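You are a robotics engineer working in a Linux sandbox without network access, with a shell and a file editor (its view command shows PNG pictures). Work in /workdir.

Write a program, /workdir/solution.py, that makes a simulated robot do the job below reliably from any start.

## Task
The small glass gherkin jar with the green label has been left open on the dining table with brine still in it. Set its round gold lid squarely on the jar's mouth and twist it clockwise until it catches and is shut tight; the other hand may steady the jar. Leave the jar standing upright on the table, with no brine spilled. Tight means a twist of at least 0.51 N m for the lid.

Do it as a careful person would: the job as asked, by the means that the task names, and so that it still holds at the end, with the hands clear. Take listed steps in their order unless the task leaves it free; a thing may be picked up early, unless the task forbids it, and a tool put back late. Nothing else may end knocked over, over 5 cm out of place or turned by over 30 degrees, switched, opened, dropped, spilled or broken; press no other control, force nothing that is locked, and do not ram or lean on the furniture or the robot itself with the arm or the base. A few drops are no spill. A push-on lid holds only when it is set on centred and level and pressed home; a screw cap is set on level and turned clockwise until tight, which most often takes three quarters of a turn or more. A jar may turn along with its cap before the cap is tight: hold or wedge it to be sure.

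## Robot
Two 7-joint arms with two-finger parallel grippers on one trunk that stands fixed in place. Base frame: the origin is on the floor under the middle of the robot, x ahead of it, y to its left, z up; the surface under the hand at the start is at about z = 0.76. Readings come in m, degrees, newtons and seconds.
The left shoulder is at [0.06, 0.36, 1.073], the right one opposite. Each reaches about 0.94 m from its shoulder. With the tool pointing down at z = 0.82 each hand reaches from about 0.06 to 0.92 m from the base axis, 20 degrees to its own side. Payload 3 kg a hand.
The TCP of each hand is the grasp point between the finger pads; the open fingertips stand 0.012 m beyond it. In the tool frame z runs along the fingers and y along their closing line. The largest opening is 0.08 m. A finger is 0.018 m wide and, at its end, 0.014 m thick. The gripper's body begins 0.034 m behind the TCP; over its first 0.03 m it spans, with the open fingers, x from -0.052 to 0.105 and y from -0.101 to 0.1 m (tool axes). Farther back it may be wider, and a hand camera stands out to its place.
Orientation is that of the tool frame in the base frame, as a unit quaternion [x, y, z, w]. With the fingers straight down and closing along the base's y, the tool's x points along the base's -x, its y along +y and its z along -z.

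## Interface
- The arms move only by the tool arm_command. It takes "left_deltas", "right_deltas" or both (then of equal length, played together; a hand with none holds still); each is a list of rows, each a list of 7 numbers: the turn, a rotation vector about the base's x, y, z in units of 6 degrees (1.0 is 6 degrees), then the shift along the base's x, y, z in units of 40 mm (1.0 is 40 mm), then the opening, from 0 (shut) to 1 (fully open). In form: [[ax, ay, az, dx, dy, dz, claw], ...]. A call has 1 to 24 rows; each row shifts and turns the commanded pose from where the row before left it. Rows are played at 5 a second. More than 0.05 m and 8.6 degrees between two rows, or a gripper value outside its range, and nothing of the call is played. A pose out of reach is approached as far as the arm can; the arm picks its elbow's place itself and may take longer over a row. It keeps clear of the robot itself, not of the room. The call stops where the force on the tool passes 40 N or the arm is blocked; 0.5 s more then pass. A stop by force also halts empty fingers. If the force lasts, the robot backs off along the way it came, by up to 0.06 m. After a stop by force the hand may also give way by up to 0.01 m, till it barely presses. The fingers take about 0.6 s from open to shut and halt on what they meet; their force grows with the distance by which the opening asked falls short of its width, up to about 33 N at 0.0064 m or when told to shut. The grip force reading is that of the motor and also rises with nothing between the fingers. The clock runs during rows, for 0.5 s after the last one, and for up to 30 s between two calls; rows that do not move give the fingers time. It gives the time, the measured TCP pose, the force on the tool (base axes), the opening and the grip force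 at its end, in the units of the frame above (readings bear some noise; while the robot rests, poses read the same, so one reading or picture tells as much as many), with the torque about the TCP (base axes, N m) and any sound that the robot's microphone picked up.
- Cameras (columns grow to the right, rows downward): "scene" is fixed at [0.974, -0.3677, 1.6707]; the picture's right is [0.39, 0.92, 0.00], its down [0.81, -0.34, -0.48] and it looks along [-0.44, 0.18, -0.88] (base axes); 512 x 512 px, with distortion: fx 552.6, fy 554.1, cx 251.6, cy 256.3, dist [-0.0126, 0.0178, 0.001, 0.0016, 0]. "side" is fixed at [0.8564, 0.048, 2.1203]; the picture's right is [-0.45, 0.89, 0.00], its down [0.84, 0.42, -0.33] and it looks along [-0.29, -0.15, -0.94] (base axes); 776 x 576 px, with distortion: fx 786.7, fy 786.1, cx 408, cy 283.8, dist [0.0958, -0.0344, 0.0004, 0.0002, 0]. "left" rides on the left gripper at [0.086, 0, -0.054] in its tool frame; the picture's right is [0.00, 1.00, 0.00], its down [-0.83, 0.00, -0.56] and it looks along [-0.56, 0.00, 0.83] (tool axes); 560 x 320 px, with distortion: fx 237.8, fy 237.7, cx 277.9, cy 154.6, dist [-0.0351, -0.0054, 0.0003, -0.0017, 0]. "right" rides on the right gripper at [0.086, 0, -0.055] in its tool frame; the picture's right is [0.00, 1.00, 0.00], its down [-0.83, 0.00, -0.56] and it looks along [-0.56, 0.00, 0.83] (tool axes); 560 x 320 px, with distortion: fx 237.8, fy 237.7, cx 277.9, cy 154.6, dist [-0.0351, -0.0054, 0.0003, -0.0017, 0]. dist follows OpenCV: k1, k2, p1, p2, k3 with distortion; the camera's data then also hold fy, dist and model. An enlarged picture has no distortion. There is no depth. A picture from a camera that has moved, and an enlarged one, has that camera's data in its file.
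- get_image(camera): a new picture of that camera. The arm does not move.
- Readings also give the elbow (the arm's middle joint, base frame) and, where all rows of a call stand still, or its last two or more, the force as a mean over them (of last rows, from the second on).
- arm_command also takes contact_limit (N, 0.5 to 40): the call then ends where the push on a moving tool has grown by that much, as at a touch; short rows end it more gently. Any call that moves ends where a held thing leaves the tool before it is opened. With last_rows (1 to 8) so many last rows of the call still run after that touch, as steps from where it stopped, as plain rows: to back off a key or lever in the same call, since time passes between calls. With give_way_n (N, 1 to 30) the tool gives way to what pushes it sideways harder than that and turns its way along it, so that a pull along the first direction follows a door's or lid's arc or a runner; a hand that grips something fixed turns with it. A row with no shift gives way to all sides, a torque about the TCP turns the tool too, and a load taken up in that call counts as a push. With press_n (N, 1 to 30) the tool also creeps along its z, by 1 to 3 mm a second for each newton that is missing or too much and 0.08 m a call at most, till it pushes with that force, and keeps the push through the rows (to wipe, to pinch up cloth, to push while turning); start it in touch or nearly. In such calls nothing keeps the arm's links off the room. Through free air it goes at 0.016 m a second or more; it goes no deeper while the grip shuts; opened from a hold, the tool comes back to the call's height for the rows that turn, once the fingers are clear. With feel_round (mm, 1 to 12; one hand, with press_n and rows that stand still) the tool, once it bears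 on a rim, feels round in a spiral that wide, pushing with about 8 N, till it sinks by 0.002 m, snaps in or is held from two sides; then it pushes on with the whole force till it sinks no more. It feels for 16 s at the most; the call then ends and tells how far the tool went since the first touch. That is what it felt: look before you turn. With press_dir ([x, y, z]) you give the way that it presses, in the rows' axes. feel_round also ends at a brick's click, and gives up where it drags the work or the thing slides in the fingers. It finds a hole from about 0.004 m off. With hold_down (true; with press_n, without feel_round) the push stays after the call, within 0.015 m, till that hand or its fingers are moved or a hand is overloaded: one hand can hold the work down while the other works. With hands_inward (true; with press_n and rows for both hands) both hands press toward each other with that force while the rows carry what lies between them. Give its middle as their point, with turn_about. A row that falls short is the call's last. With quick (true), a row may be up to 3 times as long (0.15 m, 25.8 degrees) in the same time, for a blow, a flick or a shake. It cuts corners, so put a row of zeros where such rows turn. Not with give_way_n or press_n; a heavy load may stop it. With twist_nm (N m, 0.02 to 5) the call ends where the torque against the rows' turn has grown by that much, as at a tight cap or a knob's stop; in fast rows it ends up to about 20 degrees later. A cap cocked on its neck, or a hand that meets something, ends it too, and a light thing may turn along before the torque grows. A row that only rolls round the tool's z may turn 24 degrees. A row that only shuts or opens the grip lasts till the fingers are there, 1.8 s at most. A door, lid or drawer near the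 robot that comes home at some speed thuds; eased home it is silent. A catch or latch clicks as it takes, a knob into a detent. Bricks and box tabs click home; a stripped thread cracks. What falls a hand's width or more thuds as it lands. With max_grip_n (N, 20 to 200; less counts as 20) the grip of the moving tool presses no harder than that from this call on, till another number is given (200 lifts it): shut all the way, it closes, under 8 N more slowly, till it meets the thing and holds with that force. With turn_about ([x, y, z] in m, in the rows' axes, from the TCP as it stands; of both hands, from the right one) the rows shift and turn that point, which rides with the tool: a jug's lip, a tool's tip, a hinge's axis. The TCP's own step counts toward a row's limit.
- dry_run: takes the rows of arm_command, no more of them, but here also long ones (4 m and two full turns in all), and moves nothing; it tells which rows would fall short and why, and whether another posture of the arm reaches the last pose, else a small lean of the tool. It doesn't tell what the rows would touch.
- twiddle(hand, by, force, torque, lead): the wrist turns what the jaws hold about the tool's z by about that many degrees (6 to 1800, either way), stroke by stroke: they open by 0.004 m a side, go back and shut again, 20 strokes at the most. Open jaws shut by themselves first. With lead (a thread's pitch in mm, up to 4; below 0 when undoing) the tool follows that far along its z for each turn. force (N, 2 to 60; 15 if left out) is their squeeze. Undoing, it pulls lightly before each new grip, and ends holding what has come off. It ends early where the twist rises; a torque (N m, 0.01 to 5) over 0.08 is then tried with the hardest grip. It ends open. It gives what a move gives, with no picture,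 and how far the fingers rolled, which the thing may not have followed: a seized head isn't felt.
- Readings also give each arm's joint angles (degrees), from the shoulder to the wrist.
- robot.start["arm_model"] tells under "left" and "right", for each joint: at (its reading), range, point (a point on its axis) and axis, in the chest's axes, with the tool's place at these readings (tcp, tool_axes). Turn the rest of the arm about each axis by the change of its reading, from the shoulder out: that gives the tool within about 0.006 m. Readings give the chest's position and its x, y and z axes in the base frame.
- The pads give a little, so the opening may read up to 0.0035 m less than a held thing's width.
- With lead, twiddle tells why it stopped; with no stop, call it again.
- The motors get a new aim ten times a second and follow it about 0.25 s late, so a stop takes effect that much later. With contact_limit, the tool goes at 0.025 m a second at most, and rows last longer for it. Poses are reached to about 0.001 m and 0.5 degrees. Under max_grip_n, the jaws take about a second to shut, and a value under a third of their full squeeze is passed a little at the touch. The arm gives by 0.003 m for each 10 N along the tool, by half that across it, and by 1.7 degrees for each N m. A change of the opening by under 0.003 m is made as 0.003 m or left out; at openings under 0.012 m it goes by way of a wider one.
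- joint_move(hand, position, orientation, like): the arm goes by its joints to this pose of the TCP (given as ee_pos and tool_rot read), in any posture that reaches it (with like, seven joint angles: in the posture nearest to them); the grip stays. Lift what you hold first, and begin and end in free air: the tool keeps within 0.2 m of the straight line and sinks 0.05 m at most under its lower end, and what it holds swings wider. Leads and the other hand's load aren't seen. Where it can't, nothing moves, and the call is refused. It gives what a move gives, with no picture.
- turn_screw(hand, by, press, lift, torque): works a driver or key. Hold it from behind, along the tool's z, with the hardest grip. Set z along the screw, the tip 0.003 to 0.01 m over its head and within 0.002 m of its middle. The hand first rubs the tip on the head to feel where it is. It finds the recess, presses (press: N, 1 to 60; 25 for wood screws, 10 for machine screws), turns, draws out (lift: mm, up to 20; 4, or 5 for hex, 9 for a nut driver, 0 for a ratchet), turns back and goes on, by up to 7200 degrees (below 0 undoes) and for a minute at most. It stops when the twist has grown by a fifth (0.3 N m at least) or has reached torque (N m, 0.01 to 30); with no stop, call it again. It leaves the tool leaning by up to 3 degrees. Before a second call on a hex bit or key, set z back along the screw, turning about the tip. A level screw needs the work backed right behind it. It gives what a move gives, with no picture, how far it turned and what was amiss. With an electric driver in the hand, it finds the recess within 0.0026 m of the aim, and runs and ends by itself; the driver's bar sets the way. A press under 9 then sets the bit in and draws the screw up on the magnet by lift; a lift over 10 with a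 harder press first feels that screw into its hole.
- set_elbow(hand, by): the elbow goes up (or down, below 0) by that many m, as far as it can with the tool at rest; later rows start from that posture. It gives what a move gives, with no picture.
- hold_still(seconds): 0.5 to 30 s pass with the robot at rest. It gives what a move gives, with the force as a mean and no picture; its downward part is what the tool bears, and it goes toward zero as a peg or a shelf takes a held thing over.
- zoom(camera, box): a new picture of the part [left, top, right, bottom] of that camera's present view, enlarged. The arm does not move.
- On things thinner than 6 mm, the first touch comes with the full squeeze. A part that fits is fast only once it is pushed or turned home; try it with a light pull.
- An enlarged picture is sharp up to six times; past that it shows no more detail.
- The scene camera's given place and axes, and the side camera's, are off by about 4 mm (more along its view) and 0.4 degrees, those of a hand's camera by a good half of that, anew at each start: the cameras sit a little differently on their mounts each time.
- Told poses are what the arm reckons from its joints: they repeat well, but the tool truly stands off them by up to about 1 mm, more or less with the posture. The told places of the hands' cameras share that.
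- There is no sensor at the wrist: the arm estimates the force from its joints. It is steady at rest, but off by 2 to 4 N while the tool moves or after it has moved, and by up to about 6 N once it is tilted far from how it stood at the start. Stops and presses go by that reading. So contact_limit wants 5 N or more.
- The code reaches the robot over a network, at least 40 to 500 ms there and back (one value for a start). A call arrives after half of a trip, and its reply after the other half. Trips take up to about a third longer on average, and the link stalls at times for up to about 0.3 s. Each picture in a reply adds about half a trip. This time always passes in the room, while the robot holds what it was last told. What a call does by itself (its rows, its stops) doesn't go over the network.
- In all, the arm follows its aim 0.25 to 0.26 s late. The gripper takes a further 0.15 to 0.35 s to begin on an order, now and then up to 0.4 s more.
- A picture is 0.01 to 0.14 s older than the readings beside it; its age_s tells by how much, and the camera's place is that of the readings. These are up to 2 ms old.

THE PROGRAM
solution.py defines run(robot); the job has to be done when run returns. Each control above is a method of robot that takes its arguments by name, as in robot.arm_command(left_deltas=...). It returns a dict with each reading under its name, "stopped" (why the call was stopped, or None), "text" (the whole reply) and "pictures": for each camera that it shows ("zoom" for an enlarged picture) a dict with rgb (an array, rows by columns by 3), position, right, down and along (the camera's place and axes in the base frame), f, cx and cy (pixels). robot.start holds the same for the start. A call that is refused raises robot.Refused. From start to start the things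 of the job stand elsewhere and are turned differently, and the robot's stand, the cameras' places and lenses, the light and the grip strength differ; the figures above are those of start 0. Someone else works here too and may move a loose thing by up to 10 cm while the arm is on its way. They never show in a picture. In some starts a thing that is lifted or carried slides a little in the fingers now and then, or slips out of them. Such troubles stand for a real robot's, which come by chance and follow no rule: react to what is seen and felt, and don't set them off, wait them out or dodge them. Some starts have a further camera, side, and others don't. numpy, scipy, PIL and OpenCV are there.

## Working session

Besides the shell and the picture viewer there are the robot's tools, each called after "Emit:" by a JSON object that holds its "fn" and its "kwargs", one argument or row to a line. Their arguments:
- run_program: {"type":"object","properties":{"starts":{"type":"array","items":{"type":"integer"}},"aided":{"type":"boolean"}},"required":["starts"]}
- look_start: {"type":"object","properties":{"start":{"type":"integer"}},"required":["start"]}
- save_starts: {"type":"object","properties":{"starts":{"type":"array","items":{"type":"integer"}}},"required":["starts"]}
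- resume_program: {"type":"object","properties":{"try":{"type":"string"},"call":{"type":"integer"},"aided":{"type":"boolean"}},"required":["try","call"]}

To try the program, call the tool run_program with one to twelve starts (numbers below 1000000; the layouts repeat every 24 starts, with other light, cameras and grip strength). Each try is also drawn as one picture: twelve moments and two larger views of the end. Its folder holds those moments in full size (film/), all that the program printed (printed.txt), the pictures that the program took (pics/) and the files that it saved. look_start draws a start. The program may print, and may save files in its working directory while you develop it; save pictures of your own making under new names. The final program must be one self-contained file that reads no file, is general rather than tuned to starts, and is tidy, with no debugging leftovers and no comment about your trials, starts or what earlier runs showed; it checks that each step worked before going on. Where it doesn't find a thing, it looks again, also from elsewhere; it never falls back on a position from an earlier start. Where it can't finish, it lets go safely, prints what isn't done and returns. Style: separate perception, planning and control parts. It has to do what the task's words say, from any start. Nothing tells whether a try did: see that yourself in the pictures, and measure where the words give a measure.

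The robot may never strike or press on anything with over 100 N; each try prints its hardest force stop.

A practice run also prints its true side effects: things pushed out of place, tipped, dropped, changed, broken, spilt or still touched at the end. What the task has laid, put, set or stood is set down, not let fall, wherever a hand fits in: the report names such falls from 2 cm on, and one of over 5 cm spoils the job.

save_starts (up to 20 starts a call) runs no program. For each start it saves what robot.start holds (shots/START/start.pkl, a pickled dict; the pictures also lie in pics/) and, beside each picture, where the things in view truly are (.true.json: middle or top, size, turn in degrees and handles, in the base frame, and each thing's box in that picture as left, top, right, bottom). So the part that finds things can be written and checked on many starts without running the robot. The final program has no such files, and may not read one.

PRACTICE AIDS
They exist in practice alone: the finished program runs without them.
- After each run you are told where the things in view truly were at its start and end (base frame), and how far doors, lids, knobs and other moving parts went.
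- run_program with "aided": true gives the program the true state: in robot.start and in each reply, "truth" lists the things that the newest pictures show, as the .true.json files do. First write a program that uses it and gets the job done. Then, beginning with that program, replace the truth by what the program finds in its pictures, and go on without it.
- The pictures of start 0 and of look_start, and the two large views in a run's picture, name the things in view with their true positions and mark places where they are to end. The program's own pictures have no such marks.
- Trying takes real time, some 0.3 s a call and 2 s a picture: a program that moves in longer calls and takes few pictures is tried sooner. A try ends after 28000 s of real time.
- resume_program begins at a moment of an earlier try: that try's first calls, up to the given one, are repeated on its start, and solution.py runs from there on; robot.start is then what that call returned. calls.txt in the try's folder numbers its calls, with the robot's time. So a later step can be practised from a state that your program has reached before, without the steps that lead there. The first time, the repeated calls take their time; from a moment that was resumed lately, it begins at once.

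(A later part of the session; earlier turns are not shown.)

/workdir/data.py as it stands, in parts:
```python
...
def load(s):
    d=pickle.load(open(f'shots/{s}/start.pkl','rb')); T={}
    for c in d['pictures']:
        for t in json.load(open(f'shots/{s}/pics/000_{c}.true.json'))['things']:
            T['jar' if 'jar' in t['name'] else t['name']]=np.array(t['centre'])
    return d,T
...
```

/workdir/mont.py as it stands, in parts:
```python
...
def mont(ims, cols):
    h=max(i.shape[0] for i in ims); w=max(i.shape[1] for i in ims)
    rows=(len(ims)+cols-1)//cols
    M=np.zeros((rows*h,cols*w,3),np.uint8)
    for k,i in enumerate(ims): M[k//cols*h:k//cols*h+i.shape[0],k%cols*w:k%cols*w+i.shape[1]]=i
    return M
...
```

```bash
cd /workdir; ls; ls dev runs; cat dev/head.py; cat dev/perc1.py
```

```text
crop.py
data.py
dev
k1.py
k2.py
lst.py
mont.py
ov.py
pics
rect.py
runs
shots
solution.py
st.py
start0
t1.py
v
dev:
a1.py
base.py
cam.py
e1.py
e2.py
e3.py
e4.py
e5.py
e6.py
e7.py
e8.py
e9.py
head.py
kin.py
perc1.py

runs:
003_start7
004_start7
005_start7
006_start7
007_start7
008_start7
009_start7
010_start7
011_start0
011_start23
012_start11
012_start2
012_start20
012_start23
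012_start47
012_start5
013_start14
013_start2
013_start20
013_start23
013_start26
014_start4
"""Screw the gold lid onto the open gherkin jar.

The jar is brought within reach of both arms if need be, the right hand holds it
from the side, the left hand sets the lid on and twists it tight, and the jar is
put back where it stood.  Parts: geometry, perception, planning, control, job.
Units are metres, degrees, newtons; places are in the robot's base frame.
"""
from dataclasses import dataclass
from functools import cached_property

import cv2
import numpy as np
from scipy import ndimage, optimize
from scipy.spatial.transform import Rotation

# ---------------------------------------------------------------- geometry

UP = np.array([0.0, 0.0, 1.0])
TABLE_Z = 0.76
JAR_RADIUS = 0.036
LABEL_Z = TABLE_Z + 0.035          # middle of the label
COLLAR_Z = TABLE_Z + 0.0945        # gold collar at the foot of the neck
COLLAR_RADIUS = 0.028
RIM_Z = TABLE_Z + 0.108
LID_RADIUS = 0.0305
LID_HEIGHT = 0.014
LYING_TOP_Z = TABLE_Z + LID_HEIGHT  # top of the lid on the table,
SEATED_TOP_Z = RIM_Z + 0.007        # at the start of the thread
SHUT_TOP_Z = RIM_Z + 0.004          # and screwed home


class Setback(Exception):
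    """A step did not work out; the scene has to be looked at afresh."""


def heading(degrees):
    """Level unit vector at this angle from the base's x."""
    angle = np.radians(degrees)
    return np.array([np.cos(angle), np.sin(angle), 0.0])


def bearing(vector):
    return float(np.degrees(np.arctan2(vector[1], vector[0])))


def wrap(degrees):
    return (degrees + 180.0) % 360.0 - 180.0


def at(xy, z):
    return np.array([xy[0], xy[1], z], float)


def apart(a, b):
    """Level distance between two places."""
    return float(np.hypot(a[0] - b[0], a[1] - b[1]))


def pointing(towards, dip):
    """Tool turn with the fingers aimed `dip` below the heading `towards`.

    The jaws close along a level line.  The camera is on top at a dip of 0, and on
    the `towards` side at 90; beyond 90 the hand leans over to the camera's side.
    """
    ahead, dip = heading(towards), np.radians(dip)
    z = ahead * np.cos(dip) - UP * np.sin(dip)
    x = ahead * np.sin(dip) + UP * np.cos(dip)
    return Rotation.from_matrix(np.column_stack([x, np.cross(z, x), z]))


# -------------------------------------------------------------- perception

class View:
    """One picture with its camera, and the colour maps that the finders work on."""

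    def __init__(self, picture):
        self.rgb = np.asarray(picture["rgb"], np.float32)
        self.origin = np.asarray(picture["position"], float)
        self.axes = np.array([picture["right"], picture["down"], picture["along"]], float)
        self.focal = np.array([picture["f"], picture.get("fy", picture["f"])], float)
        self.centre = np.array([picture["cx"], picture["cy"]], float)
        self.lens = np.asarray(picture.get("dist", np.zeros(5)), float)

    def project(self, points):
        """Pixels of base-frame points; those behind the camera land far outside."""
        local = (np.asarray(points) - self.origin) @ self.axes.T
        depth = np.maximum(local[..., 2], 1e-3)
        x, y = local[..., 0] / depth, local[..., 1] / depth
        r2 = np.minimum(x * x + y * y, 3.0)
        k1, k2, p1, p2, k3 = self.lens
        gain = 1 + r2 * (k1 + r2 * (k2 + r2 * k3))
        bent = np.stack([x * gain + 2 * p1 * x * y + p2 * (r2 + 2 * x * x),
                         y * gain + 2 * p2 * x * y + p1 * (r2 + 2 * y * y)], axis=-1)
        return bent * self.focal + self.centre

    def sample(self, image, points):
        """Values of `image` at a 2-D array of base-frame points; NaN out of view."""
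        pixels = np.clip(self.project(points), -1e4, 1e4).astype(np.float32)
        return cv2.remap(image, pixels[..., 0], pixels[..., 1], cv2.INTER_LINEAR,
                         borderMode=cv2.BORDER_CONSTANT, borderValue=(np.nan,) * 4)

    @cached_property
    def smooth(self):
        return cv2.GaussianBlur(self.rgb, (0, 0), 0.8) + 1.0

    @cached_property
    def saturation(self):
        return 1 - self.smooth[..., 2] / self.smooth[..., 0]

    @cached_property
    def yellowness(self):
        """Hue (0 red, 1 yellow) above that of the wood in this picture."""
        red, green, blue = cv2.split(self.smooth)
        hue = (green - blue) / np.maximum(red - blue, 8.0)
        warm = (self.saturation > 0.55) & (red > 80) & (hue > 0.4) & (hue < 0.7)
        return hue - np.float32(np.median(hue[warm]) if warm.sum() > 200 else 0.55)

    @cached_property
    def gold(self):
        tint = np.interp(self.yellowness, [-0.04, 0.13, 0.22, 0.4], [-0.4, 1.3, 1.3, 0.0])
        return (tint * np.clip((self.saturation - 0.4) / 0.15, 0, 1)).astype(np.float32)

    @cached_property
    def wood(self):
        like = (np.abs(self.yellowness) < 0.14) & (self.saturation > 0.58)
        return (like & (self.smooth[..., 0] > 65)).astype(np.float32)

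    @cached_property
    def green(self):
        red, green, blue = cv2.split(self.smooth)
        excess = (green - np.maximum(red, blue)) / (green + 20)
        return np.clip((excess - 0.02) / 0.1, 0, 1)

    @cached_property
    def brightness(self):
        return np.log(self.smooth[..., 0] + self.smooth[..., 1] + 20)


class Grid:
    """A level raster of places; pictures are laid onto it at a chosen height."""

    def __init__(self, low, high, cell):
        self.cell = cell
        self.xy = np.stack(np.meshgrid(np.arange(low[0], high[0], cell),
                                       np.arange(low[1], high[1], cell), indexing="ij"), -1)

    @classmethod
    def around(cls, xy, reach, cell):
        return cls(np.array(xy[:2]) - reach, np.array(xy[:2]) + reach, cell)

    def lay(self, view, image, z):
        return view.sample(image, np.dstack([self.xy, np.full(self.xy.shape[:2], z)]))

    def mean(self, laid, inner, outer, towards=0.0, spread=180.0):
        """Mean of a laid picture over a ring, or a sector of it, about every cell."""
        half = int(np.ceil(outer / self.cell))
        dx, dy = np.mgrid[-half:half + 1, -half:half + 1] * self.cell
        radius = np.hypot(dx, dy)
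        kernel = np.clip((outer - radius) / self.cell + 0.5, 0, 1)
        kernel *= np.clip((radius - inner) / self.cell + 0.5, 0, 1)
        kernel *= np.abs(wrap(np.degrees(np.arctan2(dy, dx)) - towards)) <= spread
        kernel = (kernel / kernel.sum()).astype(np.float32)
        return cv2.filter2D(np.nan_to_num(laid), -1, kernel, borderType=cv2.BORDER_CONSTANT)

    def peak(self, score):
        index = np.unravel_index(np.argmax(score), score.shape)
        return self.xy[index], float(score[index])


def lid_evidence(view, grid, top_z):
    """Per cell: how well a gold disc there stands out from its surroundings all round."""
    gold = grid.lay(view, view.gold, top_z)
    sides = np.sort([grid.mean(gold, 0.016, 0.027, angle, 23) - grid.mean(gold, 0.036, 0.046, angle, 23)
                     for angle in range(0, 360, 45)], axis=0)
    middle = np.clip(grid.mean(gold, 0.0, 0.02) / 0.5, 0, 1)
    return np.clip(sides[1:6].mean(axis=0), 0, 1) * middle


def jar_evidence(view, grid):
    """Per cell: how much the picture looks like a labelled jar with brine there."""
    green = grid.lay(view, view.green, LABEL_Z)
    label = np.sqrt(np.clip(grid.mean(green, 0.0, 0.04) / 0.15, 0, 1))
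    other = 1 - grid.lay(view, view.wood, LABEL_Z)
    body = grid.mean(other, 0.0, 0.034)
    beside = np.sort([grid.mean(other, 0.042, 0.065, angle, 30) for angle in range(0, 360, 60)], axis=0)
    return np.clip(body - beside[:3].mean(axis=0), 0, 1) * (0.2 + 0.8 * label)
```

```bash
cd /workdir; cat dev/base.py; cat dev/cam.py; cat dev/a1.py; cat data.py mont.py; cat t1.py
```

```text
import numpy as np, cv2, pickle
from scipy.spatial.transform import Rotation as Rot
np.set_printoptions(precision=4, suppress=True, linewidth=200)
Z=np.array([0,0,1.])
def down(yaw_deg=0.):
    return Rot.from_euler('z',yaw_deg,degrees=True)*Rot.from_quat([0,1,0,0])
def side(head_deg,pitch_deg=0.,cam_up=True):
    h,p=np.radians(head_deg),np.radians(pitch_deg)
    z=np.array([np.cos(h)*np.cos(p),np.sin(h)*np.cos(p),-np.sin(p)])
    x=np.array([np.cos(h)*np.sin(p),np.sin(h)*np.sin(p),np.cos(p)])*(1 if cam_up else -1)
    return Rot.from_matrix(np.c_[x,np.cross(z,x),z])
class Bot:
    def __init__(s,robot):
        s.r=robot; s.last=dict(robot.start); s.claw={'left':1.,'right':1.}; s.truth={}; s.note(robot.start)
    def note(s,rep):
        s.last.update(rep)
        for t in rep.get('truth') or []: s.truth['jar' if 'jar' in t['name'] else t['name']]=t
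        return rep
    def pos(s,h): return np.array(s.last[h+'_ee_pos'])
    def rot(s,h): return Rot.from_quat(s.last[h+'_tool_rot'])
    def show(s,h,tag=''):
        L=s.last
        print(tag,h,'t',L['clock'],'p',L[h+'_ee_pos'],'eul',(s.rot(h)*down().inv()).as_euler('xyz',degrees=True).round(1),'F',L[h+'_contact_force'],'T',L[h+'_ft_torque'],'w',L[h+'_grip_width'],'gf',L[h+'_grip_force'],'q',L[h+'_joint angles'],'stop',L['stopped'])
    def extra(s):
        return [l for l in s.last['text'].split('\n') if not l.startswith(('left_','right_','chest','clock'))]
    def rows(s,h,rows,**kw):
        return s.note(s.r.arm_command(**{h+'_deltas':[[float(v) for v in r] for r in rows]},**kw))
    def move(s,h,p=None,R=None,step=0.04,astep=7.,**kw):
        dp=np.zeros(3) if p is None else np.asarray(p)-s.pos(h)
        rv=np.zeros(3) if R is None else np.degrees((R*s.rot(h).inv()).as_rotvec())
        n=int(max(1,np.ceil(np.linalg.norm(dp)/step),np.ceil(np.linalg.norm(rv)/astep)))
        row=list(rv/n/6)+list(dp/n/0.04)+[s.claw[h]]
        while n>0:
            k=min(n,24); rep=s.rows(h,[row]*k,**kw); n-=k
            if rep['stopped']: break
        return rep
    def grip(s,h,c,n=2,**kw):
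        s.claw[h]=c
        return s.rows(h,[[0]*6+[c]]*n,**kw)
    def jm(s,h,p,R,like=None):
        kw={} if like is None else {'like':[float(v) for v in like]}
        return s.note(s.r.joint_move(hand=h,position=[float(v) for v in p],orientation=[float(v) for v in R.as_quat()],**kw))
    def pic(s,cam,name=None,box=None):
        rep=s.note(s.r.get_image(camera=cam) if box is None else s.r.zoom(camera=cam,box=[int(b) for b in box]))
        p=rep['pictures'][cam if box is None else 'zoom']
        if name: pickle.dump({'pic':p,'read':{k:v for k,v in s.last.items() if k not in('pictures','arm_model')}},open(name+'.pkl','wb'))
        return p
import warnings; warnings.simplefilter('ignore')
def uv(a): return np.array([np.cos(np.radians(a)),np.sin(np.radians(a)),0])
def top(cam_dir,lean=0):
    c=uv(cam_dir); l=np.radians(lean)
    z=-Z*np.cos(l)-c*np.sin(l); x=c*np.cos(l)-Z*np.sin(l)
    return Rot.from_matrix(np.c_[x,np.cross(z,x),z])
import numpy as np, cv2
class View:
    def __init__(s,p):
        s.rgb=np.asarray(p['rgb']); s.o=np.asarray(p['position'],float)
        s.R=np.array([p['right'],p['down'],p['along']],float)
        s.f=np.array([p['f'],p.get('fy',p['f'])]); s.c=np.array([p['cx'],p['cy']]); s.d=np.asarray(p.get('dist',np.zeros(5)),float)
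    def project(s,P):
        c=(np.asarray(P)-s.o)@s.R.T; z=np.maximum(c[...,2],1e-6); x,y=c[...,0]/z,c[...,1]/z
        r2=np.minimum(x*x+y*y,3.); k1,k2,p1,p2,k3=s.d; g=1+r2*(k1+r2*(k2+r2*k3))
        return np.stack([x*g+2*p1*x*y+p2*(r2+2*x*x),y*g+p1*(r2+2*y*y)+2*p2*x*y],-1)*s.f+s.c
import warnings; warnings.simplefilter('ignore')
TABLE=0.76; SH={'left':np.array([0.06,0.36]),'right':np.array([0.06,-0.36])}
PARK={'left':[0.42,0.24,1.06],'right':[0.42,-0.30,1.06]}
def uv(a): return np.array([np.cos(np.radians(a)),np.sin(np.radians(a)),0])
def top(cam_dir,lean=0):
    c=uv(cam_dir); l=np.radians(lean)
    z=-Z*np.cos(l)-c*np.sin(l); x=c*np.cos(l)-Z*np.sin(l)
    return Rot.from_matrix(np.c_[x,np.cross(z,x),z])
def run(robot):
    b=Bot(robot); n=[0]
    def ex(): return [l[:200] for l in b.extra() if 'joints allow' not in l]
    _note=b.note
    def note(rep):
        _note(rep)
        if ex(): print('   !',b.last['clock'],ex())
        return rep
    b.note=note
    def look(cam,tag):
        n[0]+=1; b.pic(cam,'%02d_%s'%(n[0],tag))
    def T(k): return np.array(b.truth[k]['centre'])
    def tr(tag): print(tag,[(k,t['centre'],t['yaw'],t['tilt']) for k,t in b.truth.items()])
    def fine(h,p,R,**kw):
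        b.move(h,p,R,**kw)
        if np.linalg.norm(b.pos(h)-p)>0.0007 and not b.last['stopped']: b.move(h,p,R)
    def moved(k,p):
        m=np.linalg.norm((T(k)-p)[:2])>0.003
        if m: print('MOVED',k,p,T(k),b.last['clock'])
        return m
    H=80; d=uv(H)
    def spot():
        jar,lid=T('jar'),T('lid')
        best=None
        for x in np.arange(0.54,0.69,0.01):
            for y in np.arange(-0.11,0.15,0.01):
                p=np.array([x,y,0])
                if np.linalg.norm(p[:2]-SH['left'])>0.745 or x+y<0.46: continue
                if (lid-p)[:2]@d[:2]<0.07 or np.linalg.norm((lid-p)[:2])<0.125: continue
                c=np.hypot(x-0.6,y+0.03)
                if best is None or c<best[0]: best=(c,p)
        return best[1]
    b.move('left',PARK['left'],down(0))
    look('scene','survey')
    s=spot(); jar=T('jar')
    if np.linalg.norm((s-jar)[:2])>0.05:
        h='right' if jar[1]<0.03 else 'left'
        if h=='left': b.move('right',PARK['right'],down(0))
        for k in range(3):
            jar=T('jar'); a=np.degrees(np.arctan2(*(s-jar)[[1,0]])); R=top(a,25); z=R.apply(Z)
            g=np.r_[jar[:2],0.869]
            b.move(h,g-0.11*z,R); b.show(h,'jarhover'); look(h,'jar_hover')
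            if moved('jar',jar): continue
            b.move(h,g-0.04*z,R,step=0.02); look(h,'jar_near')
            if moved('jar',jar): b.move(h,g-0.11*z,R); continue
            break
        b.move(h,g,R,step=0.005,contact_limit=8); b.grip(h,0,1); b.show(h,'neck'); look(h,'jar_neck'); tr('neck')
        b.move(h,g+0.01*Z,R,step=0.004); b.move(h,np.r_[s[:2],0.879],R,step=0.008); look(h,'jar_carried'); tr('carried'); b.show(h)
        b.move(h,np.r_[s[:2],0.868],R,step=0.002,contact_limit=6); b.grip(h,1,1); b.move(h,b.pos(h)-0.11*z,R,step=0.02); look(h,'jar_hover'); tr('placed')
        if h=='left': b.move('left',PARK['left'],down(0))
    h='right'
    for k in range(3):
        jar=T('jar'); g=np.r_[jar[:2],0.822]-0.003*d
        if k==0: b.jm(h,g-0.09*d+0.13*Z,side(H),like=[0,25,5,130,100,80,20]); b.show(h,'sidehi')
        else: b.move(h,b.pos(h)*[1,1,0]+0.95*Z); b.move(h,g-0.09*d+0.13*Z,side(H))
        look(h,'side_hi')
        if moved('jar',jar): continue
        b.move(h,g-0.08*d,side(H),step=0.02); look(h,'side_lo')
        if moved('jar',jar): continue
        break
    b.move(h,g,side(H),step=0.005,contact_limit=10); b.grip(h,0,1); b.show(h,'hold'); look(h,'held'); tr('held')
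    h='left'
    for k in range(3):
        lid=T('lid'); jar=T('jar'); a=np.clip(np.degrees(np.arctan2(*(lid-jar)[[1,0]])),H-40,H+50)
        hv=np.r_[lid[:2],0.93]
        b.move(h,hv,top(a+90)); look(h,'lid_hi')
        if moved('lid',lid): continue
        b.move(h,hv,top(a)); look(h,'lid_hi')
        if moved('lid',lid): continue
        b.move(h,np.r_[lid[:2],0.81],top(a),step=0.02); look(h,'lid_lo')
        if moved('lid',lid): b.move(h,hv); continue
        fine(h,np.r_[lid[:2],0.7745],top(a),step=0.005,contact_limit=8); b.grip(h,0,1); look(h,'lid_grip'); tr('lidgrip')
        b.move(h,np.r_[lid[:2],0.91],top(a),step=0.02)
        if b.last['left_grip_width']>0.05: b.move(h,np.r_[jar[:2],0.91],top(H),step=0.02)
        look(h,'lid_carried'); tr('lidcarried'); b.show(h)
        if b.last['left_grip_width']>0.05: break
        look('scene','lost'); tr('LOST'); b.move(h,b.pos(h)*[1,1,0]+0.95*Z); b.grip(h,1,1)
    b.move(h,np.r_[jar[:2],0.892],top(H),step=0.005,contact_limit=8); look('right','hover10'); look('left','lhover10'); tr('hover')
    e=(T('jar')-T('lid'))*[1,1,0]
    fine(h,b.pos(h)+e-0.006*Z,top(H)); look('right','hover4'); tr('hover4')
    b.move(h,b.pos(h)-0.018*Z,step=0.002,contact_limit=6); b.rows(h,[[0]*7]*5,press_n=8); look('right','pressed'); tr('pressed'); b.show(h)
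    if b.truth['lid']['centre'][2]>0.870:
        b.rows(h,[[0]*7]*5,press_n=8,feel_round=4); look('right','felt'); tr('felt'); b.show(h)
    b.rows(h,[[0,0,-3.5/6,0,0,0,0]]*10,press_n=8); ax=b.pos(h); tot=35; t0=(b.last['left_ft_torque'][2]-b.last['right_ft_torque'][2])/2
    def tq(): return (b.last['left_ft_torque'][2]-b.last['right_ft_torque'][2])/2-t0
    def ang(): return np.degrees(np.arctan2(*b.rot(h).apply([1,0,0])[[1,0]]))
    for k in range(7):
        b.rows(h,[[0,0,0,0,0,0.05,0],[0]*6+[1]]); b.claw[h]=1
        b.move(h,np.r_[ax[:2],0.874-tot/360*0.004],top(H+35))
        if k in(0,2): look('right','between'); tr('between')
        b.grip(h,0,1)
        while ang()>H-33 and tq()<0.9:
            a0=ang()
            if tq()<0.35: b.rows(h,[[0,0,-4/6,0,0,-4/360*0.1,0]]*int(max(1,round((ang()-H+35)/4))),twist_nm=0.5)
            else: b.rows(h,[[0,0,-1/6,0,0,0,0]]*3)
            tot+=a0-ang(); print('  tot %.0f tq %.2f'%(tot,tq()),b.last['left_contact_force'])
        if tq()>=0.9: break
    b.grip(h,1,1); b.move(h,b.pos(h)+0.06*Z,top(H)); look('right','done'); tr('done')
    b.move(h,PARK[h],down(0))
    h='right'; b.grip(h,1,1); b.move(h,b.pos(h)-0.09*d,step=0.02); look(h,'after_lo'); b.move(h,b.pos(h)+0.13*Z); look('scene','after')
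import sys,os,json; sys.path.insert(0,'dev')
from base import *
def load(s):
    d=pickle.load(open(f'shots/{s}/start.pkl','rb')); T={}
    for c in d['pictures']:
        for t in json.load(open(f'shots/{s}/pics/000_{c}.true.json'))['things']:
            T['jar' if 'jar' in t['name'] else t['name']]=np.array(t['centre'])
    return d,T
STARTS=sorted(int(x) for x in os.listdir('shots'))
import pickle, numpy as np, cv2, sys
def mont(ims, cols):
    h=max(i.shape[0] for i in ims); w=max(i.shape[1] for i in ims)
    rows=(len(ims)+cols-1)//cols
    M=np.zeros((rows*h,cols*w,3),np.uint8)
    for k,i in enumerate(ims): M[k//cols*h:k//cols*h+i.shape[0],k%cols*w:k%cols*w+i.shape[1]]=i
    return M
if __name__=='__main__':
    for n,ss in enumerate([range(0,12),range(12,24)]):
        ims=[]
        for s in ss:
            d=pickle.load(open(f'shots/{s}/start.pkl','rb'))
            im=d['pictures']['scene']['rgb'][:,:,::-1].copy()
            cv2.putText(im,str(s),(5,25),0,0.9,(0,255,255),2)
            ims.append(im)
        cv2.imwrite(f'v/scene{n}.png',mont(ims,4))
from data import *
exec(open('dev/head.py').read()+open('dev/perc1.py').read())
import time
G=Grid((0.2,-0.75),(1.15,0.65),0.003)
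def second(S,xy):
    return S[np.linalg.norm(G.xy-xy[:2],axis=-1)>0.07].max()
out=[]
for s in STARTS:
    d,T=load(s); t0=time.time()
    V={c:View(p) for c,p in d['pictures'].items()}
    L={c:lid_evidence(v,G,LYING_TOP_Z) for c,v in V.items()}
    J={c:jar_evidence(v,G) for c,v in V.items()}
    line='%2d'%s
    for k,M in(('lid',L),('jar',J)):
        S=sum(M.values()); xy,sc=G.peak(S)
        near=np.linalg.norm(G.xy-T[k][:2],axis=-1)<0.02
        line+=' | %s e%2.0f s%.2f 2nd%.2f '%(k,1000*apart(xy,T[k]),sc,second(S,T[k]))+' '.join('%.1f/%.1f'%(m[near].max(),second(m,T[k])) for m in M.values())
    print(line)
print(time.time()-t0)
```

```bash
cd /workdir; ls runs/006_start7 runs/014_start4; cat > v1.py <<'E'
import pickle,cv2,sys,glob,os
from mont import mont
ims=[]
for f in sys.argv[3:]:
    d=pickle.load(open(f,'rb')); im=d['pic']['rgb'][:,:,::-1].copy()
    if im.shape[1]>640: im=cv2.resize(im,(560,int(560*im.shape[0]/im.shape[1])),interpolation=cv2.INTER_AREA)
    cv2.putText(im,'/'.join(f.split('/')[-2:])[:-4],(5,15),0,0.5,(0,255,255),1); ims.append(im)
cv2.imwrite(sys.argv[1],mont(ims,int(sys.argv[2])))
E
python3 v1.py v/a.png 3 runs/006_start7/*.pkl; python3 v1.py v/b.png 3 runs/014_start4/*.pkl
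```

```text
runs/006_start7:
calls.txt
done_r.pkl
film
film.png
lid_held.pkl
lid_hi.pkl
lid_lo.pkl
over_hi.pkl
over_lo.pkl
over_r.pkl
pics
printed.txt
seated_r.pkl
side_held.pkl
side_hi.pkl
side_lo.pkl
solution.py

runs/014_start4:
calls.txt
film
film.png
j1.pkl
j1_full.pkl
j2.pkl
j2_full.pkl
j3.pkl
j3_full.pkl
l0.pkl
l0_full.pkl
l1.pkl
l1_full.pkl
l2.pkl
l2_full.pkl
pics
printed.txt
solution.py
t0.pkl
t0_full.pkl
t1.pkl
t1_full.pkl
```

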